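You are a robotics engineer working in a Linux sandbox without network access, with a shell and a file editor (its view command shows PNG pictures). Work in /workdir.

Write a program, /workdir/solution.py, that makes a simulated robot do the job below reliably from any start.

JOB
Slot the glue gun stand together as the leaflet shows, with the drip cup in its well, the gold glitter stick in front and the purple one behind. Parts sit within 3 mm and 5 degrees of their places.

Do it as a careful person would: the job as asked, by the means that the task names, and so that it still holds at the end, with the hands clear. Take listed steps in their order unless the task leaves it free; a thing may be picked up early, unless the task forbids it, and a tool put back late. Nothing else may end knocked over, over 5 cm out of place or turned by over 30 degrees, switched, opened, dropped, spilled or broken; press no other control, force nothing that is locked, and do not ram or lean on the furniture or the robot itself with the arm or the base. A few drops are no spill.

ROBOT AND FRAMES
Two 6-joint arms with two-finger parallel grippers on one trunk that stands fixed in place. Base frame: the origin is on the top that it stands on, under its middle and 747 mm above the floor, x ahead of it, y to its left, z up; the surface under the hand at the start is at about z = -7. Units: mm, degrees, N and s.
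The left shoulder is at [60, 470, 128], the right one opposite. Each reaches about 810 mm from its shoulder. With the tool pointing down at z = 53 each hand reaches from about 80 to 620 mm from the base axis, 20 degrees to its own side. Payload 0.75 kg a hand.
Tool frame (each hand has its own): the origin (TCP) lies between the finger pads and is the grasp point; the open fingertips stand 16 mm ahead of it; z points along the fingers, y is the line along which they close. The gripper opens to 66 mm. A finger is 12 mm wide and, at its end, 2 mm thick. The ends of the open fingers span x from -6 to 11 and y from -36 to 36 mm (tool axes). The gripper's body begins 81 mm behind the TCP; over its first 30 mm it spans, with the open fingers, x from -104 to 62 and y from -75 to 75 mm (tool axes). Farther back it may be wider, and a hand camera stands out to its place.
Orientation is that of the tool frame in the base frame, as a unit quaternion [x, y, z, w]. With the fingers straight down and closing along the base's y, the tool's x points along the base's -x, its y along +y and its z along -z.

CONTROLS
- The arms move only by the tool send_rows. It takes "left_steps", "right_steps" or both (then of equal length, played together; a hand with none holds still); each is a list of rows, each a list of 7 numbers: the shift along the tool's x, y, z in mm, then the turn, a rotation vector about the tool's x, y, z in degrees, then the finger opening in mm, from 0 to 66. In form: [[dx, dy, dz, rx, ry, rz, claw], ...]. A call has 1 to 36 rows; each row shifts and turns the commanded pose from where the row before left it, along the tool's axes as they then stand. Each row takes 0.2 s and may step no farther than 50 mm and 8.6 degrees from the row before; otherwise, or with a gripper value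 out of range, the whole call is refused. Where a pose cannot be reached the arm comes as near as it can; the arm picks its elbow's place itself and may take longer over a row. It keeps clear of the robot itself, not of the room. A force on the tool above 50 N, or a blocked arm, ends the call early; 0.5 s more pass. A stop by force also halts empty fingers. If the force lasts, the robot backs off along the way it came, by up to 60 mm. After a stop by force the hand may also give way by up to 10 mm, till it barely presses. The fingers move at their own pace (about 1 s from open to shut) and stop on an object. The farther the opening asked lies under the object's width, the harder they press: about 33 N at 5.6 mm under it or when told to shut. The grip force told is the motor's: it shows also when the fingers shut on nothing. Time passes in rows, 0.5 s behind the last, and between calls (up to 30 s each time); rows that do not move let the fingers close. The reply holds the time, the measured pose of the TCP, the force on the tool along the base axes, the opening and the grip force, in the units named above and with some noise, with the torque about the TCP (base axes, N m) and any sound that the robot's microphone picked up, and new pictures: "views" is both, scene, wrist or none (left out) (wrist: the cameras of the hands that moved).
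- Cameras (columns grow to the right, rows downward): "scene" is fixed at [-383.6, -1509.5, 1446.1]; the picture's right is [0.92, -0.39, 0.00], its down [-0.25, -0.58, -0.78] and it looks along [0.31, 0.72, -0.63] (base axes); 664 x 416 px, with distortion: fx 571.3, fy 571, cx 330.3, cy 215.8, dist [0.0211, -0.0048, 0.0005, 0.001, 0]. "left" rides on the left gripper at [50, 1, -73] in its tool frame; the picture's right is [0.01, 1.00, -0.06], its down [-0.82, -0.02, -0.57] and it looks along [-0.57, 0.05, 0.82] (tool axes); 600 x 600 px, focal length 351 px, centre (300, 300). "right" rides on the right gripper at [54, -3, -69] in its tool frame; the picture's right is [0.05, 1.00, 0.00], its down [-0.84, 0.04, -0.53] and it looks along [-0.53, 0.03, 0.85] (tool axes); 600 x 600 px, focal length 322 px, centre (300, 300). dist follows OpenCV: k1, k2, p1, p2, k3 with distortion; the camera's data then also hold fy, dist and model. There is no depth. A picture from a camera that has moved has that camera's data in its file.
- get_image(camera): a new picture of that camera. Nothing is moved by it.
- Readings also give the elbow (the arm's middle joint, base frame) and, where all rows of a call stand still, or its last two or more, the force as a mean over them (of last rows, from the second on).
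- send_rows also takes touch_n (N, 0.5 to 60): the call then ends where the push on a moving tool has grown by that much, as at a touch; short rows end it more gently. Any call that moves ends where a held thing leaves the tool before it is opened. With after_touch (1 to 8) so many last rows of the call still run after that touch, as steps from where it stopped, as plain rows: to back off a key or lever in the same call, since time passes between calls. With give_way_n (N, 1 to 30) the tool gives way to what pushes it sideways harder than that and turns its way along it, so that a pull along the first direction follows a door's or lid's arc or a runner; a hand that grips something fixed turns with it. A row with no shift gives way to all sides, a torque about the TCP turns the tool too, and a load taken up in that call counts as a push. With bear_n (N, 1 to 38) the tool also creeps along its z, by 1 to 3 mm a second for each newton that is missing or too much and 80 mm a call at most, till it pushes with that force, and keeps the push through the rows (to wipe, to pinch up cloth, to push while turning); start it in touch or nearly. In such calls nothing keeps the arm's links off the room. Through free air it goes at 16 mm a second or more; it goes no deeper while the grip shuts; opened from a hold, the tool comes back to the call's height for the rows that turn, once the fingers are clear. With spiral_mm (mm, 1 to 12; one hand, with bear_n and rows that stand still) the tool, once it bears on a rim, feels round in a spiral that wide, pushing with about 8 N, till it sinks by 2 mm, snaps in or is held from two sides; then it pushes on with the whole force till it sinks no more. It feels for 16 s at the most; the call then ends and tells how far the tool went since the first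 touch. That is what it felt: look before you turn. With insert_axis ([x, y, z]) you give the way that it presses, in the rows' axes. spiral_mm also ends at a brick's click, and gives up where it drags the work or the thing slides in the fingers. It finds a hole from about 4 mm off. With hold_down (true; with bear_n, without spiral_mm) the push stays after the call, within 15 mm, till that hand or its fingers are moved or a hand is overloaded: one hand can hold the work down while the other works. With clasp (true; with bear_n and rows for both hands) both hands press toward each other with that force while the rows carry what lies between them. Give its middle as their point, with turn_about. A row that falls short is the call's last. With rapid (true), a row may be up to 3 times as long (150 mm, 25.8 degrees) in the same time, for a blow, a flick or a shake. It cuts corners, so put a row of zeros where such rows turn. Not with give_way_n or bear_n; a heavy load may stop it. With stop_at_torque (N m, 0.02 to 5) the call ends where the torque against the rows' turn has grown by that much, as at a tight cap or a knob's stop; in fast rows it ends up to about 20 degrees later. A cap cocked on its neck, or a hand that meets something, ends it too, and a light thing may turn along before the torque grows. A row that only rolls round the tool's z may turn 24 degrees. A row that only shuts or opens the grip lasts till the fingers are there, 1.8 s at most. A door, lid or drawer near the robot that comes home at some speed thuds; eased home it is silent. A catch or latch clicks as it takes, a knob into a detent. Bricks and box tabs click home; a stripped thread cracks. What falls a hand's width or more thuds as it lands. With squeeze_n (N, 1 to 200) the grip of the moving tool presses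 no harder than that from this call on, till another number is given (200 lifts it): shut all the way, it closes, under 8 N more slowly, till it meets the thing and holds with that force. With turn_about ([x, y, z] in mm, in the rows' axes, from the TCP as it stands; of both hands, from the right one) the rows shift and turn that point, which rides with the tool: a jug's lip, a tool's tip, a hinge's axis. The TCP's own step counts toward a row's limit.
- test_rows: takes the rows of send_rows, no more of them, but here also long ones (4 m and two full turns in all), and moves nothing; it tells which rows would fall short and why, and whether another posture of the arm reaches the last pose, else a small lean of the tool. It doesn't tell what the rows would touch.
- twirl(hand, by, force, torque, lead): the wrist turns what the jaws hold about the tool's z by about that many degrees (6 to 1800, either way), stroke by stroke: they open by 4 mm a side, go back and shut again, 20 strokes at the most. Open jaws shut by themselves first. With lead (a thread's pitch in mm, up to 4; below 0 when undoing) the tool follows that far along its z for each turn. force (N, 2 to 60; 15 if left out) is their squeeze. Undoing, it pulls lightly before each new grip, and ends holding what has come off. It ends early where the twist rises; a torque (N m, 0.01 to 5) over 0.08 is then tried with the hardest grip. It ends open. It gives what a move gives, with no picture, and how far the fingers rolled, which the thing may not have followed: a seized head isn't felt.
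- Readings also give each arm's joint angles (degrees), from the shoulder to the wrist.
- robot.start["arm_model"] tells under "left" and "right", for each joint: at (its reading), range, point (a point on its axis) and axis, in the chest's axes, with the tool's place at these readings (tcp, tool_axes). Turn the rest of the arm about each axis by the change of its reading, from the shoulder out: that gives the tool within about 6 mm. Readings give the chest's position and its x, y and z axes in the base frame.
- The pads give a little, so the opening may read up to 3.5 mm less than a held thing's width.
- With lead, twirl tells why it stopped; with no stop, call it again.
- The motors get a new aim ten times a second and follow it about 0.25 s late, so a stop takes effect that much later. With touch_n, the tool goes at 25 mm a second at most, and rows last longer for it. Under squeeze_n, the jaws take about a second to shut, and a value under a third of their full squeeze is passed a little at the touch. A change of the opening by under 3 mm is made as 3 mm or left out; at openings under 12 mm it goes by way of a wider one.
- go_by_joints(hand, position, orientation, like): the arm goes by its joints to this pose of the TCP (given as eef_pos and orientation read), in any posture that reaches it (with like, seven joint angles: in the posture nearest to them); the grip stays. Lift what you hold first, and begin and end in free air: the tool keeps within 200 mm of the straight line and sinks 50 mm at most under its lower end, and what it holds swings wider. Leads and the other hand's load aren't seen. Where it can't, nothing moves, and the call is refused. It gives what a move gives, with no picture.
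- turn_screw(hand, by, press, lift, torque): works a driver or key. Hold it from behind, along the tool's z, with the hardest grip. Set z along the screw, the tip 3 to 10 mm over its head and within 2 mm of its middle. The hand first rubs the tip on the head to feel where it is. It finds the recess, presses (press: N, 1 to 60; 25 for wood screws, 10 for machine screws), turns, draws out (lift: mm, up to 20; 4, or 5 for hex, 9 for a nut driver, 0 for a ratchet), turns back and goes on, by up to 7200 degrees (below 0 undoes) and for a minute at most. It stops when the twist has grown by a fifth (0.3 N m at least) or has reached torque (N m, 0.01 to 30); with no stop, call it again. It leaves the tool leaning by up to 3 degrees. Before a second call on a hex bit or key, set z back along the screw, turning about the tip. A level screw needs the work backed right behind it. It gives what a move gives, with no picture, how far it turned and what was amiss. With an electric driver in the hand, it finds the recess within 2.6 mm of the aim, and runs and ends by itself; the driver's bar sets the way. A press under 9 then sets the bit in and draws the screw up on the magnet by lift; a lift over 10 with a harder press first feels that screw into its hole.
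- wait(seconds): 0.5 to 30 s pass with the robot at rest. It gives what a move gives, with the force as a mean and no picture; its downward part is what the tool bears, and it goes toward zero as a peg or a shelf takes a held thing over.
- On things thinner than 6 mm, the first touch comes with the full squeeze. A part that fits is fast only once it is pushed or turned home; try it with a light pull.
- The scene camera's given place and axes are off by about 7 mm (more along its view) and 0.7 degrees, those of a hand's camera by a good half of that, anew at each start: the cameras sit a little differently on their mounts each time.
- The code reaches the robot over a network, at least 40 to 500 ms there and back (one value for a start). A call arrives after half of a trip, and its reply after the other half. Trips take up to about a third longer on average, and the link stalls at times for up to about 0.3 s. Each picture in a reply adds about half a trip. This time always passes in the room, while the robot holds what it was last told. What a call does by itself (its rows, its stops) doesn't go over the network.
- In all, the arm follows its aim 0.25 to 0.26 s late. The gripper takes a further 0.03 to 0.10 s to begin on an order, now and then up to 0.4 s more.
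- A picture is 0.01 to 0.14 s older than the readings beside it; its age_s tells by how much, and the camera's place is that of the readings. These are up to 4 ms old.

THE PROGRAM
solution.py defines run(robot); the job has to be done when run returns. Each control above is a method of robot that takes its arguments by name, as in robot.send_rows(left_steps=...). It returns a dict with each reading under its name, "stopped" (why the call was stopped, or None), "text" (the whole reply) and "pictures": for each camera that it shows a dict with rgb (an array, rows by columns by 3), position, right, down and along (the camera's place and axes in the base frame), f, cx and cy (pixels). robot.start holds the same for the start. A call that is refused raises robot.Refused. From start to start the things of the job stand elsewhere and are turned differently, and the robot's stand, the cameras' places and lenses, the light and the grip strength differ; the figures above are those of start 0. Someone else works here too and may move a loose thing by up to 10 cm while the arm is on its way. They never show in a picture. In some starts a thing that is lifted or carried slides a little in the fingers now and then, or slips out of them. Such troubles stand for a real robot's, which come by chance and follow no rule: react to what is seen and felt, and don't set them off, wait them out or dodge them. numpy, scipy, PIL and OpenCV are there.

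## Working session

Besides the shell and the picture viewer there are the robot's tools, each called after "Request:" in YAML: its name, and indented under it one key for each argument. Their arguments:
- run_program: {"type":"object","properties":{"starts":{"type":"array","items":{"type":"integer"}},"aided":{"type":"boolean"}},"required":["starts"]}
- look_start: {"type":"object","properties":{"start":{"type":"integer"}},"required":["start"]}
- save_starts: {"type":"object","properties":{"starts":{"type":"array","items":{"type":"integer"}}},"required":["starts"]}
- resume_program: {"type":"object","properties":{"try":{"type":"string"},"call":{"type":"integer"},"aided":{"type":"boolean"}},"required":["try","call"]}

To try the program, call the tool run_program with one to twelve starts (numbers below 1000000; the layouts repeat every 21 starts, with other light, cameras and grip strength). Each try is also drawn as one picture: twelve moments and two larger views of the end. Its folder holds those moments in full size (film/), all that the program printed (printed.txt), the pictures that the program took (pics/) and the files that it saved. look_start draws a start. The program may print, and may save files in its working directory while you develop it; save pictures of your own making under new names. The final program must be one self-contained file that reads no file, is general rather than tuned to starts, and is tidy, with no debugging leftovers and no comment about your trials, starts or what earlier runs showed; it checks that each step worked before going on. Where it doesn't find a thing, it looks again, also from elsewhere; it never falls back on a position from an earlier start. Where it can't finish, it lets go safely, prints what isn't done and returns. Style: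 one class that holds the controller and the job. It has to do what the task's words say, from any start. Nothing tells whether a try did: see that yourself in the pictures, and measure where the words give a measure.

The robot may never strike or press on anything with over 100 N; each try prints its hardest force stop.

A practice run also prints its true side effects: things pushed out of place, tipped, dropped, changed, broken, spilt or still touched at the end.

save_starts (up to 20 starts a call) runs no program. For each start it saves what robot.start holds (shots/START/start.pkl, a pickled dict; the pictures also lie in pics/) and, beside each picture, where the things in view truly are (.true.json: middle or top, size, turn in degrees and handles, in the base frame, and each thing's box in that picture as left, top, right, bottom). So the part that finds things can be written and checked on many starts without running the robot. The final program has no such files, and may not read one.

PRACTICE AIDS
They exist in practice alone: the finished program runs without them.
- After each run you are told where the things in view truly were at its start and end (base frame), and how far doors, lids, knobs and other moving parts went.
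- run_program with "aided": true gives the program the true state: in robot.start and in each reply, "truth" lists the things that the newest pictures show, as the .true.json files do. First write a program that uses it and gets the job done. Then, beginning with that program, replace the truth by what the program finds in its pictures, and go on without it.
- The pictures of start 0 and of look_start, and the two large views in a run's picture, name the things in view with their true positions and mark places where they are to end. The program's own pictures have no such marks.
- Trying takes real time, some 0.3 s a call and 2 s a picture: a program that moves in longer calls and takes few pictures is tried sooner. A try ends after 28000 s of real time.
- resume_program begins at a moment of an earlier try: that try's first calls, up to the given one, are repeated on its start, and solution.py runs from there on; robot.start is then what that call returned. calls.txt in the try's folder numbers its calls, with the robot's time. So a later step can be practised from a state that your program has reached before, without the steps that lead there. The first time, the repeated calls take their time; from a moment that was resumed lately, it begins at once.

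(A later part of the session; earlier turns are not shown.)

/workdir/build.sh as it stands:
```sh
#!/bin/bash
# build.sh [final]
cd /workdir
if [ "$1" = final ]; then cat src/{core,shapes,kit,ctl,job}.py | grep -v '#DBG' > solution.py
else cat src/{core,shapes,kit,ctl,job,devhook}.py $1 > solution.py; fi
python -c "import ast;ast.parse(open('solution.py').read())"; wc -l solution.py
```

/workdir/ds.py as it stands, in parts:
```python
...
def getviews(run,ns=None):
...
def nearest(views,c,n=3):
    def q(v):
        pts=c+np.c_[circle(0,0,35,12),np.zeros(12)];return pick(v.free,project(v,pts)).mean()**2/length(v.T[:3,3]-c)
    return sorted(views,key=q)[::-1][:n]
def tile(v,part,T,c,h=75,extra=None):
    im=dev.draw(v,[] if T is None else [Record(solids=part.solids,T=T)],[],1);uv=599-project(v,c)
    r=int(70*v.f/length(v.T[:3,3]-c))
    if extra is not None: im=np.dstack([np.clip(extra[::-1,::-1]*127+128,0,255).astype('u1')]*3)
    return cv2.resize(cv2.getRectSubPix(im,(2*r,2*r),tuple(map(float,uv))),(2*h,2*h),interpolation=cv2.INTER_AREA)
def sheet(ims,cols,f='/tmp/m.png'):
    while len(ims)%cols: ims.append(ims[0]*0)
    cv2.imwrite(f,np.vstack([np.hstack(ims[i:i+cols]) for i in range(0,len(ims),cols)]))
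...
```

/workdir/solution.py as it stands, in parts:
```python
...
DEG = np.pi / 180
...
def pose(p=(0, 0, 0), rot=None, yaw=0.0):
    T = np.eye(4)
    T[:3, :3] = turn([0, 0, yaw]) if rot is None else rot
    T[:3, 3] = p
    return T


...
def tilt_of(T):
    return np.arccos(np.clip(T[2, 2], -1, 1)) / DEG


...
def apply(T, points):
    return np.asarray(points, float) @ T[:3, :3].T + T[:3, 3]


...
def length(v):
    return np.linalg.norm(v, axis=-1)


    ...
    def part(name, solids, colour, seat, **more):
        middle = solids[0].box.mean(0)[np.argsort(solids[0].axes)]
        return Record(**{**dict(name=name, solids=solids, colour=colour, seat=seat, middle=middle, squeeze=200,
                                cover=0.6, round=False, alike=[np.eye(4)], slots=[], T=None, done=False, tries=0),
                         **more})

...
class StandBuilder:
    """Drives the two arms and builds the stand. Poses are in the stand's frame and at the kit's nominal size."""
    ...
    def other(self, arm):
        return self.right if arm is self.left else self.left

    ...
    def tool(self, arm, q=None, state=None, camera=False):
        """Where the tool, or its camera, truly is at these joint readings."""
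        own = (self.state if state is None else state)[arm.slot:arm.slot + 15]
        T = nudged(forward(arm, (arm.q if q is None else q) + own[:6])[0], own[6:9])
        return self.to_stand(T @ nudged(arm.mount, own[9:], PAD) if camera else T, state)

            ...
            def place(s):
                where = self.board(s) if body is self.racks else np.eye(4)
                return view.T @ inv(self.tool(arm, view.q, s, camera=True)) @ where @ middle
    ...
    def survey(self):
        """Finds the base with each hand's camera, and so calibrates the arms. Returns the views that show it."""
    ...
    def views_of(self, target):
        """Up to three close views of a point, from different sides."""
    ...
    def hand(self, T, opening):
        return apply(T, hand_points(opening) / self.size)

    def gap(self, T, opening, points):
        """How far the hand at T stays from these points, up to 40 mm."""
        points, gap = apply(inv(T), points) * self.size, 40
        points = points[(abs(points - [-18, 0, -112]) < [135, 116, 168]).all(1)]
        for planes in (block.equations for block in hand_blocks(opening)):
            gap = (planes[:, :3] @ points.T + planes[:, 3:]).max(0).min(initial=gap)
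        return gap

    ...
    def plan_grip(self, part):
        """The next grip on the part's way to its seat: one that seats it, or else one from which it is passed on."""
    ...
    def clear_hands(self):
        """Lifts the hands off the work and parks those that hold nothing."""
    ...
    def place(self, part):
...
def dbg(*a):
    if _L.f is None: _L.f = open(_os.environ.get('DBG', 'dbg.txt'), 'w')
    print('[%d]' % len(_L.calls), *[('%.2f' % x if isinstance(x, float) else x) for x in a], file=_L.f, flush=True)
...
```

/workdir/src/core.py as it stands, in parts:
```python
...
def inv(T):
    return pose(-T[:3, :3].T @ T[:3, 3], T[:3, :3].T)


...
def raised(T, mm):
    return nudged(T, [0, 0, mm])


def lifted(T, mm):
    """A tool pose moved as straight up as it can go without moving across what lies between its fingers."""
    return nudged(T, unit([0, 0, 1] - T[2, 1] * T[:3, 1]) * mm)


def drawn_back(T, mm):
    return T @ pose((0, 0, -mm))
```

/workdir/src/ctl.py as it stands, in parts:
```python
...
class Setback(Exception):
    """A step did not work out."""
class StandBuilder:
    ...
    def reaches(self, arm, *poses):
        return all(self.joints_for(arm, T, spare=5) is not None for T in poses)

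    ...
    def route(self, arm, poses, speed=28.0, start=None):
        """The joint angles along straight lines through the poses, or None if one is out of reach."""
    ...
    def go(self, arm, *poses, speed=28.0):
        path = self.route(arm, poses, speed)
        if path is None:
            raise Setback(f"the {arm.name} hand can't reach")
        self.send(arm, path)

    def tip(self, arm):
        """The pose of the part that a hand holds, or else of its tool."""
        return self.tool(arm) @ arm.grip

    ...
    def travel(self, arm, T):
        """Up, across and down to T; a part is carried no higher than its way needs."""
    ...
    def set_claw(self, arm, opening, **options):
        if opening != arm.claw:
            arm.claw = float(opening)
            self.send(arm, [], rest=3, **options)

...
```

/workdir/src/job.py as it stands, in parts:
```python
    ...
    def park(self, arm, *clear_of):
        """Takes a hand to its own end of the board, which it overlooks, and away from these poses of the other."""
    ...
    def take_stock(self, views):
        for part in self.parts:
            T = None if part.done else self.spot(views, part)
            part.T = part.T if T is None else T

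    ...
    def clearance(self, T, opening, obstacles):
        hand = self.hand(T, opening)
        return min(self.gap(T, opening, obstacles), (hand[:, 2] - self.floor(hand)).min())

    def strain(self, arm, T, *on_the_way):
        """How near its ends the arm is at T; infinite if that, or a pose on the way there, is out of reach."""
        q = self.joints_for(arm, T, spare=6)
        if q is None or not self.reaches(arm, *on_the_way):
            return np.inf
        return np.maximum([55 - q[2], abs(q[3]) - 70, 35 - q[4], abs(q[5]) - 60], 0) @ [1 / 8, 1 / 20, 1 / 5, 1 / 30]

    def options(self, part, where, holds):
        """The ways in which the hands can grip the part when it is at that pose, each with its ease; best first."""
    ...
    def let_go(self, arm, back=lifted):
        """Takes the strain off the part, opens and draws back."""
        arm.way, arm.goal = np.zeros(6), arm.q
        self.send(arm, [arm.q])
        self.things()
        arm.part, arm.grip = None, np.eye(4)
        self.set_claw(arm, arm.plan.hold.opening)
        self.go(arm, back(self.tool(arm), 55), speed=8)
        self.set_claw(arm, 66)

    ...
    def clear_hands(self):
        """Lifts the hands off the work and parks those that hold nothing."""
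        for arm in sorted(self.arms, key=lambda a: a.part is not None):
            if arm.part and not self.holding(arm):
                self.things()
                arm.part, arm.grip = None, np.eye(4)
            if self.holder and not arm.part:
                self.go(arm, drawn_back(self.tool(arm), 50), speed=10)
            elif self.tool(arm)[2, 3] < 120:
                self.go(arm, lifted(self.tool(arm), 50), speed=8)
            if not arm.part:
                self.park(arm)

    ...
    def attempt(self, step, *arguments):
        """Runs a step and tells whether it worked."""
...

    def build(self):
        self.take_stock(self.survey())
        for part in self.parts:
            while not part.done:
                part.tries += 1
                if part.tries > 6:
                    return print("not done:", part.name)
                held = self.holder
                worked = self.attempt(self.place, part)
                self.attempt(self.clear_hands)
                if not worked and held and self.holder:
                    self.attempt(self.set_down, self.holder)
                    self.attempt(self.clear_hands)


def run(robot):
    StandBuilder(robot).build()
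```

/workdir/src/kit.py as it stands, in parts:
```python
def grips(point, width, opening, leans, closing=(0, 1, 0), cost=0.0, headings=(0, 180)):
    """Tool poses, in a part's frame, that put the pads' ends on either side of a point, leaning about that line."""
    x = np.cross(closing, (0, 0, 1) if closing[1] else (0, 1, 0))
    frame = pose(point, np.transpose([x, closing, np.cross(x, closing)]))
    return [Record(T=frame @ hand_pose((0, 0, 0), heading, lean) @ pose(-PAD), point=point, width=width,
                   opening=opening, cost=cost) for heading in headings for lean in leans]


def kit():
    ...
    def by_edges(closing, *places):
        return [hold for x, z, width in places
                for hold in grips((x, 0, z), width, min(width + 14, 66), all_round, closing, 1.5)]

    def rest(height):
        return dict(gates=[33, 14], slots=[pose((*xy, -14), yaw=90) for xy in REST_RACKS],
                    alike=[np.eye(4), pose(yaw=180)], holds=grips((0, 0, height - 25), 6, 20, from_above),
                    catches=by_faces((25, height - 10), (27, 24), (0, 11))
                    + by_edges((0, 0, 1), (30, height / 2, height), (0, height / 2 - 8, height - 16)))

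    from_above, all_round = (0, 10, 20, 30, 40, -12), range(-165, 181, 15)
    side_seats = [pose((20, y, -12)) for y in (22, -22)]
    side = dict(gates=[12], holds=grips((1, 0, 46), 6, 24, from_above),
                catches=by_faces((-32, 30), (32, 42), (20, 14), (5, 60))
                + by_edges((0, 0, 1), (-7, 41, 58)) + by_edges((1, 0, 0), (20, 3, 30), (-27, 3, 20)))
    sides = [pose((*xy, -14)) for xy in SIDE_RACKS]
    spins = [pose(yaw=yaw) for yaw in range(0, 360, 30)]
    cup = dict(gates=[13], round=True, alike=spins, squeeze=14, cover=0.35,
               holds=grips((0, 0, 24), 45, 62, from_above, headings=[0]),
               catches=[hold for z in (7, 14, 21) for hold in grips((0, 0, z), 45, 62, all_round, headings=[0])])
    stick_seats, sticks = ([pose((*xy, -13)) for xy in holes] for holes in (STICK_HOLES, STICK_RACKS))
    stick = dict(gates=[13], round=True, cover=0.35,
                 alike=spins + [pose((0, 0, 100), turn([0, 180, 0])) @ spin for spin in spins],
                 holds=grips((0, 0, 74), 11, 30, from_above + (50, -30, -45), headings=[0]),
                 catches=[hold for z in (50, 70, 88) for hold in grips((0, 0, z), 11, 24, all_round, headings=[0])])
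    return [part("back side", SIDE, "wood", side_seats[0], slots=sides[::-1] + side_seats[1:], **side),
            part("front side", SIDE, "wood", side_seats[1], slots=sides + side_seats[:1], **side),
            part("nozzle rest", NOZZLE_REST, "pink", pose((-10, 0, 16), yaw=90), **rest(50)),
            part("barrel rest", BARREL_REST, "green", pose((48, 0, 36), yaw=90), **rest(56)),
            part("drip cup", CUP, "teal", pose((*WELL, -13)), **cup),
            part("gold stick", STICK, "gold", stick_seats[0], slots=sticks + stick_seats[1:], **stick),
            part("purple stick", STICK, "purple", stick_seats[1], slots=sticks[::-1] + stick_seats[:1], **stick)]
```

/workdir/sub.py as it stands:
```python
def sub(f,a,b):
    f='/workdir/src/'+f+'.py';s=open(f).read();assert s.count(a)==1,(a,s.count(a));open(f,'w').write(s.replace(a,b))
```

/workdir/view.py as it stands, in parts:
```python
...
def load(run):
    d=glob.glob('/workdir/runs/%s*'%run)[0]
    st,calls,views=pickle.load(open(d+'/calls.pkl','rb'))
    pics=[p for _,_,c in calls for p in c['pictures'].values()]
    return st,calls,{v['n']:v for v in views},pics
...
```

```bash
cd /workdir && cat > t8.py <<'EOF'
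import pickle,json,time,os,sys
os.environ['DBG']='/tmp/dbg.txt'
from solution import *
class R:
    Refused=Exception
    def __init__(s,st): s.start=st
    def get_image(s,camera): return s.start
def setup(s):
    st=pickle.load(open(f'shots/{s}/start.pkl','rb'));T=json.load(open(f'shots/{s}/pics/000_scene.true.json'))['things']
    b=[t for t in T if t['name']=='stand base'][0];tr=[*b['centre'][:2],b['yaw'],b['foot_top_z'][1],b['size'][0]/200]
    j=StandBuilder(R(st));j.state[:5]=tr;j.state[5:8]=tr[:3]
    for p,T in zip(j.parts,[p.slots[i] if p.slots else pose((-150,110,-19)) for p,i in zip(j.parts,(0,0,s%2,1-s%2,0,0,0))]): p.T=T
    return j
if __name__=='__main__':
  for s in range(20):
    j=setup(s);o='';t1=time.time()
    for p in j.parts:
        try:
            q=j.plan_grip(p);o+=' %s%d%s(%.0f)'%(q.arm.name[0],round(np.arccos(-q.hold.T[2,2])/DEG),'' if q.seat is not None else 'PASS',q.ease);p.T=p.seat
        except Setback: o+=' X'
    print(s,o,'%.1f'%(time.time()-t1))
EOF
./build.sh && time python t8.py
```

```text
1406 solution.py
0  l10(11) l10(12) r0(12) r0(13) l0(12) r0(13) r0(13) 2.1
1  l20(10) l10(11) r0(12) r0(13) l0(12) r0(13) r0(13) 2.0
2  l0(13) l0(13) r0(11) r0(13) l0(12) r0(13) r0(13) 2.0
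3  l10(12) l0(13) r0(12) r0(13) l0(12) r0(13) r0(13) 2.0
4  l20(9) l20(10) r0(12) r0(13) l0(12) r0(13) r0(13) 2.0
5  l10(11) l0(12) r0(12) r0(13) l0(12) r0(13) r0(13) 2.0
6  l20(9) l20(10) r0(12) r0(13) l0(12) r0(13) r0(13) 2.0
7  l20(10) l10(11) r0(12) r0(13) l0(12) r0(13) r0(13) 2.0
8  l0(12) l0(13) r0(11) r0(13) l0(12) r0(13) r0(13) 2.0
9  l20(10) l10(11) r0(12) r0(13) l0(12) r0(13) r0(13) 2.0
10  l20(10) l20(10) r0(12) r0(13) l0(12) r0(13) r0(13) 2.0
11  l10(10) l10(12) r0(12) r0(13) l0(12) r0(13) r0(13) 2.0
12  l10(11) l10(12) r0(11) r0(13) l0(12) r0(13) r0(13) 2.1
13  r20(9) r10(10) r0(12) r0(13) r10(9) r0(13) r0(13) 2.0
14  r30(8) r20(8) r0(12) r0(13) l10(10) r0(13) r0(13) 2.0
15  l20(10) l10(11) r0(12) r0(13) l0(12) r0(13) r0(13) 2.0
16  l10(11) l10(12) r0(12) r0(13) l0(12) r0(13) r0(13) 2.0
17  r20(9) r10(10) r0(12) r0(13) r10(9) r0(13) r0(13) 2.0
18  l10(11) l10(12) r0(12) r0(13) l0(12) r0(13) r0(13) 2.1
19  r20(9) r10(11) r0(12) r0(13) r10(9) r0(13) r0(13) 2.0
real	0m41.547s
user	0m40.817s
sys	0m0.186s
```

```bash
cd /workdir && cat > kin.py <<'EOF'
# kinematic dry run: perfect arms, perfect vision
from t8 import *
import solution as S, collections
LOG=[]
S.dbg=lambda *a: LOG.append(a)
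def dry(s):
    j=setup(s);j.rows=0;j.mingap=99;j.maxz=0
    def send(arm,path,rest=0,**o):
        for q in path:
            j.rows+=1;arm.goal=arm.q=q
            ot=j.other(arm)
            if length(j.tool(arm)[:3,3]-j.tool(ot)[:3,3])<330: j.mingap=min(j.mingap,j.gap(j.tool(arm),round(arm.claw),j.hand(j.tool(ot),round(ot.claw))))
        arm.width=arm.claw
    j.send=send;j.holding=lambda arm:True
    def look(arm,first=False):
        arm.view=Record(f=330,centre=np.array([300,300]),free=np.ones((600,600),bool),placed=True);return arm.view
    j.look=look
    j.confirm=lambda views,part,T,sigma,proofs=None:Record(T=T,match=1,good=True,step=np.zeros(6),doubt=np.eye(6))
    j.take_stock=lambda v:None
    def find(part,views):
        j.nviews=len(j.views_of(apply(part.T,part.middle)*[1,1,0]));return 'x'
    j.find=find
    seated=j.seated;j.seated=lambda v,p:False if v=='x' else seated(v,p)
    j.survey()
    return j
if __name__=='__main__':
    res=pickle.load(open('exp/res.pkl','rb'))
    sel=eval(sys.argv[1]) if len(sys.argv)>1 else range(len(res))
    for n in sel:
        s,i,T=res[n]
        if T is None: continue
        j=dry(s if len(sys.argv)<3 else int(sys.argv[2]))
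        for p in j.parts[:i]: p.T=p.seat;p.done=True
        p=j.parts[i];p.T=T;p.tries=2;LOG.clear();t=time.time();j.rows=0;j.nviews=0
        try: j.place(p);j.clear_hands();r='ok'
        except Setback as e:
            import traceback;r=str(e)+' @'+'>'.join(f.name+':%d'%f.lineno for f in traceback.extract_tb(e.__traceback__)[2:4])
        print(n,s,p.name[:6],np.round(apply(T,p.middle)),'t%.0f'%tilt_of(T),'v',j.nviews,' '.join('%s%s/w%d(%.0f)'%(a[2][0],a[3][5:],a[6],a[-1]) for a in LOG if a[0]=='plan'),r,'gap%.0f'%j.mingap,'%.0fs'%(time.time()-t))
EOF
time python kin.py
```

```text
0 0 back s [ 20. -22.  32.] t0 v 3 r0/w6(13) ok gap32 1s
1 0 back s [ 20. -22.  32.] t0 v 3 r0/w6(13) ok gap32 1s
2 0 nozzle [265. -20.  11.] t0 v 3 r0/w6(12) ok gap40 1s
3 0 barrel [ 53. 125.  11.] t180 v 3 r0/w6(5) l79/w6(13) r38/w6(9) ok gap11 8s
4 0 drip c [-76. 136.  -4.] t0 v 3 l0/w45(11) ok gap31 1s
5 0 gold s [146. 104. -12.] t90 v 3 r0/w11(6) l60/w11(15) r52/w11(15) ok gap19 6s
6 0 purple [149.  38. -13.] t90 v 3 r0/w11(5) l60/w11(14) r45/w11(13) ok gap16 7s
7 2 back s [-108. -108.  -16.] t91 v 3 l1/w30(0) r45/w6(11) ok gap23 1s
8 2 back s [-108. -108.  -15.] t90 v 3 l1/w20(1) r45/w6(11) ok gap23 1s
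9 2 nozzle [-8.  1. 25.] t0 v 3  no grip brings the nozzle rest to its place @plan_grip:1136 gap18 0s
10 2 barrel [168. -11.  10.] t0 v 3 r0/w6(13) ok gap35 1s
11 2 drip c [-64.  -1.   0.] t0 v 3 l0/w45(11) ok gap36 1s
12 2 gold s [143.  13. -17.] t84 v 3 r6/w11(0) l56/w11(15) ok gap20 4s
13 2 purple [85. 30. 37.] t1 v 3 r1/w11(13) ok gap31 1s
14 9 back s [ -3. -88.  -7.] t107 v 3 l3/w20(1) r58/w6(10) ok gap22 1s
16 9 nozzle [152.  -9.  -7.] t71 v 3  no grip brings the nozzle rest to its place @plan_grip:1136 gap39 0s
17 9 barrel [217. -19.  -4.] t67 v 3  no grip brings the barrel rest to its place @plan_grip:1136 gap99 0s
18 9 drip c [-64.   1.   0.] t0 v 3 l0/w45(11) ok gap39 1s
19 9 gold s [ 85. -30.  37.] t0 v 3 r0/w11(13) ok gap37 1s
20 9 purple [170.  77.  31.] t0 v 3 r0/w11(13) ok gap40 2s
21 10 back s [-156.  -35.   27.] t90 v 3 l0/w6(5) r45/w6(11) ok gap17 2s
22 10 back s [-156.  -34.   27.] t90 v 3 l0/w6(5) r45/w6(11) ok gap17 2s
23 10 nozzle [-31. -85.   2.] t90 v 3 l11/w50(4) r70/w6(5) ok gap8 2s
24 10 barrel [13. -2.  7.] t82 v 3  no grip brings the barrel rest to its place @plan_grip:1136 gap40 0s
25 10 drip c [-65.  -1.  20.] t0 v 3 l0/w45(12) ok gap30 1s
26 10 gold s [79. 11.  8.] t84 v 3 r6/w11(6) l64/w11(14) r45/w11(8) ok gap10 8s
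27 10 purple [126.  52.  31.] t180 v 3 r0/w11(13) ok gap36 1s
29 15 back s [-40. -23.   3.] t90 v 3 l0/w20(2) r52/w6(10) ok gap25 1s
30 15 nozzle [48. -5. 25.] t0 v 3 r45/w6(-2) l58/w6(13) r75/w6(3) ok gap7 3s
31 15 barrel [152. -14.  -6.] t72 v 3  no grip brings the barrel rest to its place @plan_grip:1136 gap40 0s
32 15 drip c [-64.  40.  16.] t10 v 3 l10/w45(11) ok gap19 1s
33 15 gold s [ -13. -116.  -13.] t79 v 3 l4/w11(5) r38/w11(13) ok gap21 4s
35 18 back s [-175.  -99.  -10.] t106 v 3 l16/w30(-1) r69/w6(13) ok gap21 2s
36 18 back s [-153.  -77.  -56.] t77 v 3  no grip brings the back side to its place @plan_grip:1136 gap40 0s
37 18 nozzle [  48. -176.   -2.] t180 v 3 l0/w6(5) r90/w6(4) ok gap10 3s
38 18 barrel [ 96. -16.  28.] t0 v 3 r15/w6(4) ok gap35 2s
39 18 drip c [-149.   56.   -1.] t9 v 3 l9/w45(11) ok gap39 1s
41 18 purple [127.  50.  31.] t0 v 3 r0/w11(13) ok gap40 2s
real	1m23.173s
user	1m22.380s
sys	0m0.157s
```

```bash
cd /workdir && cat > t20.py <<'EOF'
from kin import *
import ds
res=pickle.load(open('exp/res.pkl','rb'));ims=[]
for n in (16,17,31,36):
    s,i,T=res[n];j=dry(s);p=j.parts[i]
    for q in j.parts[:i]: q.T=q.seat;q.done=True
    p.T=T
    obstacles = np.vstack([j.obstacles(p), apply(T, p.solids[0].at)])
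    out={}
    for h in p.holds+p.catches:
        for ai,a in enumerate(p.alike):
            X=lifted(T@a@h.T,5);lean=180-tilt_of(X)
            if lean<62:
                g=j.clearance(X,h.opening,obstacles);st=min(j.strain(arm,X,lifted(X,70)) for arm in j.arms)
                k=(h.point,ai)
                if st<np.inf and g>out.get(k,(-99,))[0]: out[k]=(round(g,1),round(lean),round(j.gap(X,h.opening,obstacles),1))
    print(n,out,len(j.options(p,T,p.catches)))
    _,views=ds.getviews('013_start%d'%s);c=apply(T,p.middle)
    ims+=[ds.tile(v,p,T,c,130) for v in ds.nearest(views,c,2)]
ds.sheet(ims,4)
EOF
python t20.py
```

```text
16 {((30, 0, 25.0), 0): (np.float64(-4.3), 24, np.float64(-4.3)), ((30, 0, 25.0), 1): (np.float64(-3.2), 24, np.float64(-3.2)), ((0, 0, 17.0), 0): (np.float64(-5.6), 35, np.float64(-3.0)), ((0, 0, 17.0), 1): (np.float64(-5.6), 35, np.float64(-3.0))} 0
17 {((30, 0, 28.0), 1): (np.float64(-17.9), 23, np.float64(-4.7)), ((30, 0, 28.0), 0): (np.float64(-17.8), 23, np.float64(-4.8)), ((0, 0, 20.0), 1): (np.float64(-18.5), 23, np.float64(-3.2)), ((0, 0, 20.0), 0): (np.float64(-18.5), 23, np.float64(-3.2))} 0
31 {((30, 0, 28.0), 0): (np.float64(-1.1), 24, np.float64(0.8)), ((30, 0, 28.0), 1): (np.float64(-2.0), 35, np.float64(-1.1)), ((0, 0, 20.0), 0): (np.float64(-4.9), 35, np.float64(-3.4)), ((0, 0, 20.0), 1): (np.float64(-4.9), 35, np.float64(-3.4))} 0
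36 {((-7, 0, 41), 0): (np.float64(-63.2), 14, np.float64(-15.7)), ((20, 0, 3), 0): (np.float64(-63.8), 10, np.float64(-15.8)), ((-27, 0, 3), 0): (np.float64(-63.2), 10, np.float64(-15.8))} 0
```

View /tmp/m.png

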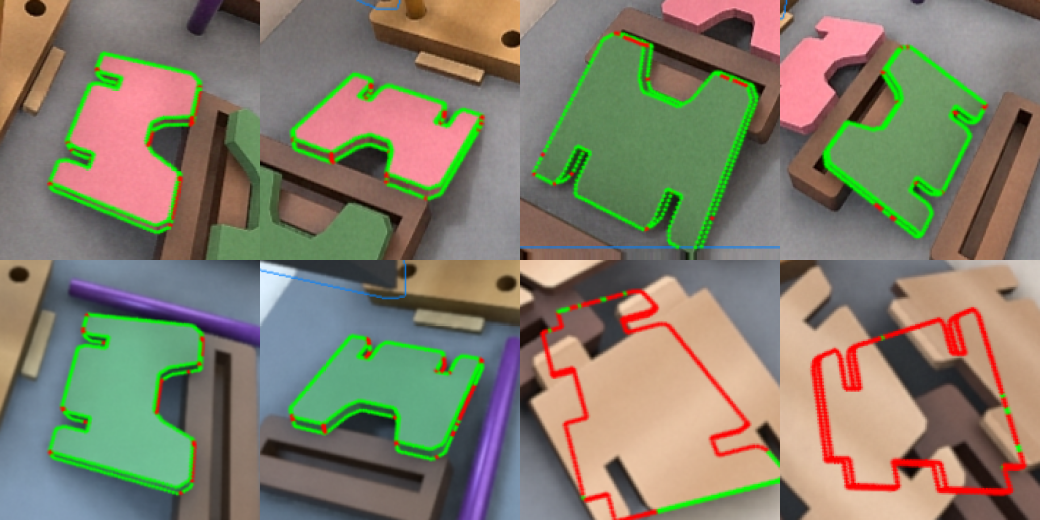

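```bash
cd /workdir && cat > /tmp/e.py <<'EOF'
from sub import sub
sub('kit','''        return [hold for x, z, width in places
                for hold in grips((x, 0, z), width, min(width + 14, 66), all_round, closing, 1.5)]''',
'''        return [hold for x, z, *span in places for hold in grips((x, 0, z), *span, all_round, closing, 1.5)]''')
sub('kit','''                    + by_edges((0, 0, 1), (30, height / 2, height), (0, height / 2 - 8, height - 16)))''',
'''                    + by_edges((0, 0, 1), (30, height / 2, height, 64), (0, height / 2 - 8, height - 16, 54))
                    + by_edges((1, 0, 0), (38 - lobe / 2, height - 7, lobe, lobe + 12), (0, 4, 37, 39)))''')
sub('kit','def rest(height):','def rest(height, lobe):')
sub('kit','rest(50))','rest(50, 28))')
sub('kit','rest(56))','rest(56, 24))')
sub('kit','''by_edges((0, 0, 1), (-7, 41, 58)) + by_edges((1, 0, 0), (20, 3, 30), (-27, 3, 20)))''',
'''by_edges((0, 0, 1), (-7, 41, 58, 66))
                + by_edges((1, 0, 0), (20, 3, 30, 44), (-27, 3, 20, 34), (38, 78, 13.5, 16), (-39, 55, 11.5, 14)))''')
s=open('src/job.py').read()
i=s.index('    def build(self):');k=s.index('def run(robot)')
s=s[:i]+'''    def fit_in(self, part):
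        while not part.done:
            if part.tries == 6:
                raise Setback(f"giving up on the {part.name}")
            part.tries += 1
            held = self.holder
            self.attempt(self.place, part)
            self.attempt(self.clear_hands)
            if self.holder and (held or part.tries == 6):
                self.attempt(self.set_down, self.holder)
                self.attempt(self.clear_hands)

    def inspect(self):
        """Checks that nothing was upset after it was seated. The rests bear on the sides, so they vouch for them."""
        views = self.views_of(np.array([15, 0, 20]))
        for part in self.parts[2:]:
            self.seated(views, part)
        self.clear_hands()

    def assemble(self):
        self.take_stock(self.survey())
        for part in self.parts:
            self.fit_in(part)
        self.attempt(self.inspect)
        for part in self.parts:
            self.fit_in(part)

    def build(self):
        if not self.attempt(self.assemble):
            print("not in place:", ", ".join(part.name for part in self.parts if not part.done))


'''+s[k:]
open('src/job.py','w').write(s)
EOF
PYTHONPATH=. python /tmp/e.py && ./build.sh && python kin.py '[7,8,14,16,17,23,29,31,35]'
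```

```text
1424 solution.py
7 2 back s [-108. -108.  -16.] t91 v 3 l1/w30(0) r45/w6(11) ok gap23 1s
8 2 back s [-108. -108.  -15.] t90 v 3 l1/w20(1) r45/w6(11) ok gap23 1s
14 9 back s [ -3. -88.  -7.] t107 v 3 l3/w20(1) r58/w6(10) ok gap22 1s
16 9 nozzle [152.  -9.  -7.] t71 v 3 r19/w28(-0) l52/w6(6) r75/w6(2) ok gap6 2s
17 9 barrel [217. -19.  -4.] t67 v 3 r8/w24(2) l53/w6(7) r90/w6(-2) ok gap-3 2s
23 10 nozzle [-31. -85.   2.] t90 v 3 l11/w50(4) r70/w6(5) ok gap8 2s
29 15 back s [-40. -23.   3.] t90 v 3 l0/w20(2) r52/w6(10) ok gap25 1s
31 15 barrel [152. -14.  -6.] t72 v 3 r3/w24(1) l58/w6(8) r90/w6(-0) ok gap-2 3s
35 18 back s [-175.  -99.  -10.] t106 v 3 l16/w30(-1) r69/w6(13) ok gap21 2s
```

```bash
cd /workdir && cat > exp/e4.py <<'EOF'

def _drops(self):
    self.take_stock(self.survey())
    rng = np.random.default_rng(int(abs(self.robot.start['left_eef_pos'][0] * 977 + self.robot.start['right_eef_pos'][1] * 131)))
    put, dropped = self.put, []
    def clumsy(arm):
        part = arm.part
        if part.name in dropped or part.name == 'front side': return put(arm)
        dropped.append(part.name)
        send = self.send
        def cut(a, path, **k):
            n = int(len(path) * rng.uniform(.2, .8)) + 1
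            send(a, path[:n]); raise StopIteration
        entry = raised(arm.plan.seat, part.gates[0])
        self.park(self.other(arm), entry @ inv(arm.grip))
        self.send = cut
        try: self.travel(arm, raised(entry, 32) @ inv(arm.grip))
        except StopIteration: pass
        finally: self.send = send
        dbg('DROP', part.name, self.tip(arm)[:3, 3])
        self.set_claw(arm, arm.plan.hold.width * self.size + 6); self.set_claw(arm, 0)
        raise Setback('dropped')
    self.put = clumsy
    for part in self.parts:
        if 'rest' in part.name and not (self.parts[0].done and self.parts[1].done): continue
        self.attempt(self.fit_in, part)
StandBuilder.build = _drops
EOF
./build.sh
```

```text
1424 solution.py
```

Request:
run_program:
  starts: [324,642,960,1278]
  aided: true

```text
start 324: the program ran to its end; ended at 414 s after 270 calls; force stops 0; side effects: none; picture: runs/014_start324/film.png
truly, at the start (base frame, mm): stand side middle [304.0, 177.0, 43.0], turned -93.0 degrees; stand side middle [384.0, 172.0, 43.0], turned -93.0 degrees; nozzle rest middle [301.0, -242.0, 22.0], turned -179.0 degrees; barrel rest middle [299.0, -290.0, 29.0], turned 177.0 degrees; drip cup middle [461.0, 37.0, 11.0], turned -83.0 degrees; gold glitter stick middle [431.0, -224.0, 50.0], turned -158.0 degrees; purple glitter stick middle [428.0, -269.0, 50.0], turned 61.0 degrees; stand base middle [333.0, -42.0, 7.0], turned -93.0 degrees; glue gun stand project board middle [371.0, -44.0, 3.0], turned -93.0 degrees; glue gun stand leaflet middle [641.0, -9.0, 123.0], turned -95.0 degrees; cactus middle [96.0, 278.0, 71.0], turned -102.0 degrees; grey-potted succulent middle [635.0, -474.0, 43.0], turned -32.0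 degrees
truly, at the end (base frame, mm): stand side middle [312.0, -58.0, 45.0], turned -93.0 degrees; stand side middle [353.0, -61.0, 45.0], turned -93.0 degrees; nozzle rest middle [334.0, -32.0, 54.0], turned 177.0 degrees; barrel rest middle [331.0, -86.0, 76.0], turned 177.0 degrees; drip cup middle [337.0, 20.0, 16.0], turned -144.0 degrees; gold glitter stick middle [301.0, -119.0, 51.0], turned -97.0 degrees; purple glitter stick middle [357.0, -122.0, 51.0], turned 140.0 degrees; cactus middle [96.0, 278.0, 71.0], turned -102.0 degrees; stand base middle [333.0, -41.0, 7.0], turned -93.0 degrees; glue gun stand project board middle [371.0, -44.0, 3.0], turned -93.0 degrees; yellow t-shirt middle [329.0, 515.0, 25.0], its own corners (two of the hem, then the upper outer ends) [[268.0, 494.0, -8.0], [321.0, 539.0, -8.0], [434.0, 498.0, -8.0], [351.0, 475.0, -9.0]], the middle of its top edge [343.0, 493.0, 67.0], 17% lying open; glue gun stand leaflet middle [641.0, -9.0, 123.0], turned -95.0 degrees
the left hand can't reach

start 642: the program ran to its end; ended at 423 s after 259 calls; force stops 0; side effects: none; picture: runs/014_start642/film.png
truly, at the start (base frame, mm): stand side middle [271.0, 178.0, 45.0], turned -94.0 degrees; stand side middle [350.0, 172.0, 45.0], turned -94.0 degrees; nozzle rest middle [261.0, -282.0, 28.0], turned 176.0 degrees; barrel rest middle [266.0, -212.0, 31.0], turned 176.0 degrees; drip cup middle [395.0, 19.0, 13.0], turned 3.0 degrees; gold glitter stick middle [391.0, -217.0, 51.0], turned 111.0 degrees; purple glitter stick middle [388.0, -262.0, 51.0], turned 179.0 degrees; stand base middle [298.0, -38.0, 10.0], turned -94.0 degrees; glue gun stand project board middle [334.0, -41.0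, 5.0], turned -94.0 degrees; glue gun stand leaflet middle [607.0, -60.0, 126.0], turned -94.0 degrees
truly, at the end (base frame, mm): stand side middle [276.0, -55.0, 47.0], turned -94.0 degrees; stand side middle [317.0, -58.0, 47.0], turned -94.0 degrees; nozzle rest middle [299.0, -29.0, 56.0], turned 176.0 degrees; barrel rest middle [294.0, -83.0, 77.0], turned 176.0 degrees; drip cup middle [302.0, 21.0, 18.0], turned 19.0 degrees; gold glitter stick middle [265.0, -115.0, 52.0], turned 171.0 degrees; purple glitter stick middle [320.0, -118.0, 52.0], turned -90.0 degrees; stand base middle [298.0, -38.0, 10.0], turned -94.0 degrees; glue gun stand project board middle [334.0, -40.0, 5.0], turned -94.0 degrees; yellow t-shirt middle [299.0, 520.0, 28.0], its own corners (two of the hem, then the upper outer ends) [[237.0, 499.0, -6.0], [291.0, 543.0, -6.0], [403.0, 501.0, -6.0], [320.0, 479.0, -6.0]], the middle of its top edge [313.0, 497.0, 70.0], 17% lying open; grey-potted succulent middle [518.0, 519.0, 45.0], turned 105.0 degrees; brush pot middle [588.0, -470.0, 40.0], turned -88.0 degrees; glue gun stand leaflet middle [607.0, -60.0, 126.0], turned -94.0 degrees

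start 960: the program ran to its end; ended at 402 s after 275 calls; force stops 0; side effects: none; picture: runs/014_start960/film.png
truly, at the start (base frame, mm): stand side middle [264.0, 183.0, 53.0], turned -88.0 degrees; stand side middle [347.0, 185.0, 53.0], turned -88.0 degrees; nozzle rest middle [305.0, -302.0, 35.0], turned -178.0 degrees; barrel rest middle [303.0, -229.0, 38.0], turned -178.0 degrees; drip cup middle [425.0, -11.0, 19.0], turned 96.0 degrees; gold glitter stick middle [435.0, -220.0, 60.0], turned -126.0 degrees; purple glitter stick middle [437.0, -267.0, 60.0], turned 8.0 degrees; stand base middle [316.0, -42.0, 15.0], turned -88.0 degrees; glue gun stand project board middle [355.0, -40.0, 11.0], turned -88.0 degrees; glue gun stand leaflet middle [629.0, -105.0, 130.0], turned -88.0 degrees
truly, at the end (base frame, mm): stand side middle [295.0, -62.0, 55.0], turned -88.0 degrees; stand side middle [338.0, -60.0, 55.0], turned -88.0 degrees; nozzle rest middle [316.0, -31.0, 65.0], turned -178.0 degrees; barrel rest middle [318.0, -88.0, 87.0], turned -178.0 degrees; drip cup middle [315.0, 21.0, 24.0], turned 143.0 degrees; gold glitter stick middle [289.0, -126.0, 61.0], turned -63.0 degrees; purple glitter stick middle [348.0, -124.0, 61.0], turned 128.0 degrees; stand base middle [316.0, -41.0, 15.0], turned -88.0 degrees; yellow t-shirt middle [260.0, 513.0, 33.0], its own corners (two of the hem, then the upper outer ends) [[201.0, 486.0, -1.0], [250.0, 535.0, -1.0], [366.0, 506.0, -1.0], [286.0, 475.0, -1.0]], the middle of its top edge [277.0, 492.0, 74.0], 17% lying open; glue gun stand project board middle [355.0, -40.0, 11.0], turned -88.0 degrees; glue gun stand leaflet middle [629.0, -105.0, 130.0], turned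 -88.0 degrees; grey-potted succulent middle [664.0, 253.0, 50.0], turned 10.0 degrees
the left hand can't reach

start 1278: the program ran to its end; ended at 484 s after 291 calls; force stops 0; side effects: none; picture: runs/014_start1278/film.png
truly, at the start (base frame, mm): stand side middle [278.0, 192.0, 53.0], turned -89.0 degrees; stand side middle [359.0, 193.0, 53.0], turned -89.0 degrees; nozzle rest middle [307.0, -278.0, 35.0], turned -179.0 degrees; barrel rest middle [306.0, -206.0, 38.0], turned -179.0 degrees; drip cup middle [396.0, 154.0, 20.0], turned 152.0 degrees; gold glitter stick middle [434.0, -201.0, 59.0], turned 76.0 degrees; purple glitter stick middle [435.0, -247.0, 59.0], turned 106.0 degrees; stand base middle [323.0, -26.0, 16.0], turned -89.0 degrees; glue gun stand project board middle [361.0, -25.0, 12.0], turned -89.0 degrees; glue gun stand leaflet middle [626.0, 14.0, 132.0], turned -88.0 degrees; grey-potted succulent middle [668.0, -401.0, 52.0], turned -113.0 degrees
truly, at the end (base frame, mm): stand side middle [302.0, -45.0, 54.0], turned -89.0 degrees; stand side middle [344.0, -45.0, 54.0], turned -89.0 degrees; nozzle rest middle [323.0, -17.0, 64.0], turned -179.0 degrees; barrel rest middle [324.0, -72.0, 86.0], turned -179.0 degrees; drip cup middle [323.0, 35.0, 25.0], turned 48.0 degrees; gold glitter stick middle [296.0, -107.0, 60.0], turned 139.0 degrees; purple glitter stick middle [353.0, -106.0, 60.0], turned -165.0 degrees; stand base middle [323.0, -26.0, 16.0], turned -89.0 degrees; glue gun stand project board middle [361.0, -25.0, 12.0], turned -89.0 degrees; yellow t-shirt middle [279.0, 530.0, 34.0], its own corners (two of the hem, then the upper outer ends) [[220.0, 505.0, 1.0],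 [270.0, 553.0, 1.0], [385.0, 520.0, 1.0], [304.0, 491.0, 0.0]], the middle of its top edge [295.0, 509.0, 76.0], 17% lying open; glue gun stand leaflet middle [626.0, 14.0, 132.0], turned -88.0 degrees; grey-potted succulent middle [668.0, -401.0, 52.0], turned -113.0 degrees
the left hand can't reach
```

```bash
cd /workdir && ls runs/014_start324; for s in 324 642 960 1278; do echo == $s; grep -E "plan|passes|find|RESULT|STOP|SETBACK|TEXT|real" runs/014_start$s/dbg.txt | cut -c1-150 | grep -v "^\[[0-9]*\] plan.*final" | grep -vE "RESULT" ; grep -c RETRY runs/014_start$s/dbg.txt; grep RESULT runs/014_start$s/dbg.txt | tail -5; done; grep -B6 SETBACK runs/014_start324/dbg.txt | cut -c1-200
```

```text
calls.pkl
calls.txt
dbg.txt
film
film.png
pics
printed.txt
solution.py
== 324
[89] SETBACK the left hand can't reach
[270] real time 432.08 cpu 50.35
4
[269] RESULT nozzle rest [-0.1  -0.43  0.05  0.04 -0.01 -0.13] m0.81
[269] RESULT barrel rest [-0.19 -0.1   0.14  0.   -0.06  0.24] m0.78
[269] RESULT drip cup [-0.56  0.28 -0.16 -0.01 -0.23  0.  ] m0.82
[269] RESULT gold stick [ 0.12  0.41 -0.72  0.49  0.06  0.  ] m0.62
[269] RESULT purple stick [ 0.33  0.57 -0.46  0.56  0.    0.  ] m0.74
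== 642
[259] real time 414.39 cpu 38.04
3
[258] RESULT nozzle rest [ 0.38  0.23  0.13  0.   -0.12 -0.23] m0.85
[258] RESULT barrel rest [-0.28 -0.3   0.15 -0.03 -0.1   0.06] m0.83
[258] RESULT drip cup [-0.27 -0.08  0.01 -0.16 -0.06 -0.  ] m0.87
[258] RESULT gold stick [ 0.12 -0.09 -0.84  0.23  0.17 -0.  ] m0.73
[258] RESULT purple stick [-0.22  0.31 -0.36  0.39 -0.56 -0.  ] m0.80
== 960
[89] SETBACK the left hand can't reach
[275] real time 414.04 cpu 39.05
6
[274] RESULT nozzle rest [ 0.26  0.2   0.08  0.05 -0.05 -0.19] m0.84
[274] RESULT barrel rest [ 0.4   0.48  0.11 -0.   -0.04  0.05] m0.85
[274] RESULT drip cup [ 0.04  0.84  0.04 -0.05 -0.04  0.  ] m0.82
[274] RESULT gold stick [ 0.54 -0.28 -0.86  0.34 -0.01  0.  ] m0.70
[274] RESULT purple stick [ 0.54  0.27 -0.94  0.23 -0.33 -0.  ] m0.80
== 1278
[65] SETBACK the left hand can't reach
[291] real time 488.74 cpu 40.25
9
[290] RESULT nozzle rest [-0.12 -0.7   0.05 -0.15 -0.14  0.12] m0.79
[290] RESULT barrel rest [-0.04 -0.57  0.11 -0.14 -0.09  0.13] m0.76
[290] RESULT drip cup [ 0.37  0.72 -0.21 -0.04  0.02  0.  ] m0.80
[290] RESULT gold stick [ 0.35  0.18 -0.48  0.43  0.02  0.  ] m0.62
[290] RESULT purple stick [ 0.16  0.74 -0.63  0.54 -0.27  0.  ] m0.75
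[88] look #26 right k0.942 board [ 1.51  0.32 -0.23]
[89]    cal base m0.89 n133 [ 0.31  0.27 -0.48 -0.05 -0.03 -0.03]
[89]    cal racks m0.85 n244 [ 0.06 -0.17 -0.05 -0.02  0.03 -0.01]
[89] look #27 left k0.942 board [ 1.5   0.23 -0.24]
[89]    confirm front side m0.77 n558 c0.76 [ 20.22 -21.74 -11.89] [ 0.09 -0.04  0.34] True
[89] RESULT front side [ 0.19  0.19  0.1   0.09 -0.04  0.34] m0.77
[89] SETBACK the left hand can't reach
```

```bash
cd /workdir && cat > /tmp/e.py <<'EOF'
from sub import sub
sub('ctl','''    def tip(self, arm):''','''    def withdraw(self, arm, back=lifted):
        """Draws the hand straight off the work, as far as the arm reaches."""
        paths = (self.route(arm, [back(self.tool(arm), mm)], 8) for mm in (55, 40, 25))
        self.send(arm, next(filter(None, paths), []))

    def tip(self, arm):''')
sub('job','''        self.go(arm, back(self.tool(arm), 55), speed=8)
''','''        self.withdraw(arm, back)
''')
sub('job','''                self.go(arm, drawn_back(self.tool(arm), 50), speed=10)
            elif self.tool(arm)[2, 3] < 120:
                self.go(arm, lifted(self.tool(arm), 50), speed=8)''','''                self.withdraw(arm, drawn_back)
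            elif self.tool(arm)[2, 3] < 100:
                self.withdraw(arm)''')
s=open('kin.py').read()
s=s.replace("j.mingap=min(j.mingap,j.gap(j.tool(arm),round(arm.claw),j.hand(j.tool(ot),round(ot.claw))))","""
                g=j.gap(j.tool(arm),round(arm.claw),j.hand(j.tool(ot),round(ot.claw)))
                if g<j.mingap: j.mingap=g;j.where='>'.join(f.name+':%d'%f.lineno for f in traceback.extract_stack()[2:-1])""").replace("collections","collections,traceback").replace("'gap%.0f'%j.mingap,","'gap%.0f'%j.mingap,j.where if j.mingap<12 else '',").replace("import traceback;","")
open('kin.py','w').write(s)
EOF
PYTHONPATH=. python /tmp/e.py && ./build.sh && python kin.py '[16,17,23,26,30,31,37]'; ./build.sh exp/e4.py
```

```text
1429 solution.py
16 9 nozzle [152.  -9.  -7.] t71 v 3 r19/w28(-0) l52/w6(6) r75/w6(2) ok gap6 take:1185>let_go:1198 2s
17 9 barrel [217. -19.  -4.] t67 v 3 r8/w24(2) l53/w6(7) r90/w6(-2) ok gap-3 take:1173>creep:718>go:705 2s
23 10 nozzle [-31. -85.   2.] t90 v 3 l11/w50(4) r70/w6(5) ok gap8 take:1185>let_go:1198 2s
26 10 gold s [79. 11.  8.] t84 v 3 r6/w11(6) l64/w11(14) r45/w11(8) ok gap10 take:1173>creep:718>go:705 8s
30 15 nozzle [48. -5. 25.] t0 v 3 r0/w28(3) ok gap32  2s
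31 15 barrel [152. -14.  -6.] t72 v 3 r3/w24(1) l58/w6(8) r90/w6(-0) ok gap-2 take:1173>creep:718>go:705 3s
37 18 nozzle [  48. -176.   -2.] t180 v 3 l0/w6(5) r90/w6(4) ok gap10 take:1173>creep:718>go:705 3s
1456 solution.py
```

Request:
run_program:
  starts: [0,2,10]
  aided: true

```text
start 0: the program ran to its end; ended at 1205 s after 584 calls; force stops 0; side effects: none; picture: runs/015_start0/film.png
truly, at the start (base frame, mm): stand side middle [261.0, 202.0, 48.0], turned -91.0 degrees; stand side middle [345.0, 201.0, 48.0], turned -91.0 degrees; nozzle rest middle [279.0, -291.0, 30.0], turned 179.0 degrees; barrel rest middle [280.0, -217.0, 33.0], turned 179.0 degrees; drip cup middle [422.0, 93.0, 15.0], turned 24.0 degrees; gold glitter stick middle [415.0, -214.0, 55.0], turned -83.0 degrees; purple glitter stick middle [414.0, -262.0, 55.0], turned -146.0 degrees; stand base middle [303.0, -28.0, 11.0], turned -91.0 degrees; glue gun stand project board middle [342.0, -28.0, 6.0], turned -91.0 degrees; glue gun stand leaflet middle [615.0, -32.0, 125.0], turned -91.0 degrees
truly, at the end (base frame, mm): stand side middle [279.0, -50.0, 50.0], turned -91.0 degrees; stand side middle [324.0, -51.0, 50.0], turned -91.0 degrees; nozzle rest middle [302.0, -21.0, 60.0], turned 179.0 degrees; barrel rest middle [301.0, -78.0, 83.0], turned -180.0 degrees; drip cup middle [304.0, 33.0, 20.0], turned 24.0 degrees; gold glitter stick middle [270.0, -115.0, 56.0], turned -39.0 degrees; purple glitter stick middle [330.0, -115.0, 56.0], turned -59.0 degrees; stand base middle [302.0, -31.0, 11.0], turned -91.0 degrees; glue gun stand project board middle [341.0, -33.0, 6.0], turned -91.0 degrees; yellow t-shirt middle [274.0,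 529.0, 28.0], its own corners (two of the hem, then the upper outer ends) [[213.0, 505.0, -6.0], [264.0, 552.0, -6.0], [379.0, 517.0, -6.0], [297.0, 489.0, -6.0]], the middle of its top edge [289.0, 507.0, 69.0], 17% lying open; brush pot middle [654.0, 320.0, 40.0], turned 122.0 degrees; cactus middle [558.0, 533.0, 73.0], turned 58.0 degrees; grey-potted succulent middle [614.0, -491.0, 45.0], turned -154.0 degrees; glue gun stand leaflet middle [615.0, -32.0, 125.0], turned -91.0 degrees
dropped
the right hand was stopped
the right hand was stopped
the left hand was stopped
the left hand was stopped
the left hand was stopped
the left hand was stopped
dropped
dropped
dropped
dropped
dropped
the purple stick is not where it was

start 2: the program ran to its end; ended at 528 s after 339 calls; force stops 0; side effects: none; picture: runs/015_start2/film.png
truly, at the start (base frame, mm): stand side middle [255.0, 217.0, 43.0], turned -94.0 degrees; stand side middle [335.0, 211.0, 43.0], turned -94.0 degrees; nozzle rest middle [236.0, -265.0, 22.0], turned 173.0 degrees; barrel rest middle [252.0, -196.0, 25.0], turned 180.0 degrees; drip cup middle [371.0, 18.0, 11.0], turned -88.0 degrees; gold glitter stick middle [378.0, -182.0, 49.0], turned -5.0 degrees; purple glitter stick middle [375.0, -227.0, 49.0], turned 71.0 degrees; stand base middle [283.0, -1.0, 7.0], turned -94.0 degrees; glue gun stand project board middle [320.0, -3.0, 3.0], turned -94.0 degrees; glue gun stand leaflet middle [588.0, -56.0, 123.0], turned -94.0 degrees; white-potted succulent middle [573.0, -406.0, 43.0], turned 172.0 degrees
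truly, at the end (base frame, mm): stand side middle [261.0, -17.0, 45.0], turned -94.0 degrees; stand side middle [379.0, 150.0, 2.0], turned -111.0 degrees; nozzle rest middle [236.0, -264.0, 22.0], turned 173.0 degrees; barrel rest middle [252.0, -196.0, 25.0], turned 180.0 degrees; drip cup middle [287.0, 59.0, 16.0], turned -113.0 degrees; gold glitter stick middle [249.0, -78.0, 50.0], turned 8.0 degrees; purple glitter stick middle [306.0, -82.0, 50.0], turned 23.0 degrees; stand base middle [283.0, 0.0, 7.0], turned -94.0 degrees; glue gun stand project board middle [320.0, -3.0, 3.0], turned -94.0 degrees; yellow t-shirt middle [283.0, 557.0, 25.0], its own corners (two of the hem, then the upper outer ends) [[221.0, 536.0, -8.0], [275.0, 580.0, -8.0], [387.0, 539.0, -8.0], [304.0, 516.0, -9.0]], the middle of its top edge [297.0, 534.0, 67.0], 17% lying open; white-potted succulent middle [573.0, -406.0, 43.0], turned 172.0 degrees; glue gun stand leaflet middle [588.0, -56.0, 123.0], turned -94.0 degrees
dropped
no grip brings the back side to its place
no grip brings the back side to its place
no grip brings the back side to its place
no grip brings the back side to its place
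no grip brings the back side to its place
giving up on the back side
dropped
dropped
dropped

start 10: the program ran to its end; ended at 1121 s after 545 calls; force stops 0; side effects: none; picture: runs/015_start10/film.png
truly, at the start (base frame, mm): stand side middle [273.0, 172.0, 50.0], turned -91.0 degrees; stand side middle [358.0, 171.0, 50.0], turned -91.0 degrees; nozzle rest middle [310.0, -227.0, 28.0], turned 3.0 degrees; barrel rest middle [291.0, -323.0, 35.0], turned -1.0 degrees; drip cup middle [400.0, 126.0, 16.0], turned -93.0 degrees; gold glitter stick middle [427.0, -246.0, 57.0], turned -138.0 degrees; purple glitter stick middle [426.0, -294.0, 57.0], turned -45.0 degrees; stand base middle [315.0, -58.0, 12.0], turned -91.0 degrees; glue gun stand project board middle [355.0, -59.0, 7.0], turned -91.0 degrees; glue gun stand leaflet middle [628.0, -99.0, 127.0], turned -91.0 degrees
truly, at the end (base frame, mm): stand side middle [294.0, -77.0, 52.0], turned -91.0 degrees; stand side middle [338.0, -78.0, 52.0], turned -91.0 degrees; nozzle rest middle [316.0, -47.0, 62.0], turned 180.0 degrees; barrel rest middle [323.0, -183.0, 15.0], turned 0.0 degrees; drip cup middle [318.0, 6.0, 21.0], turned -129.0 degrees; gold glitter stick middle [285.0, -143.0, 58.0], turned 56.0 degrees; purple glitter stick middle [345.0, -143.0, 58.0], turned 125.0 degrees; stand base middle [316.0, -58.0, 12.0], turned -90.0 degrees; yellow t-shirt middle [287.0, 498.0, 29.0], its own corners (two of the hem, then the upper outer ends) [[226.0, 474.0, -5.0], [277.0, 521.0, -5.0], [392.0, 486.0, -5.0], [310.0, 459.0, -5.0]], the middle of its top edge [302.0, 476.0, 71.0], 17% lying open; glue gun stand project board middle [355.0, -59.0,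 7.0], turned -91.0 degrees; glue gun stand leaflet middle [628.0, -99.0, 127.0], turned -91.0 degrees
dropped
dropped
the nozzle rest is not where it was
the nozzle rest is not where it was
the nozzle rest is not where it was
dropped
the barrel rest is not where it was
the barrel rest is not where it was
the barrel rest is not where it was
the barrel rest is not where it was
the barrel rest is not where it was
giving up on the barrel rest
dropped
dropped
dropped
```

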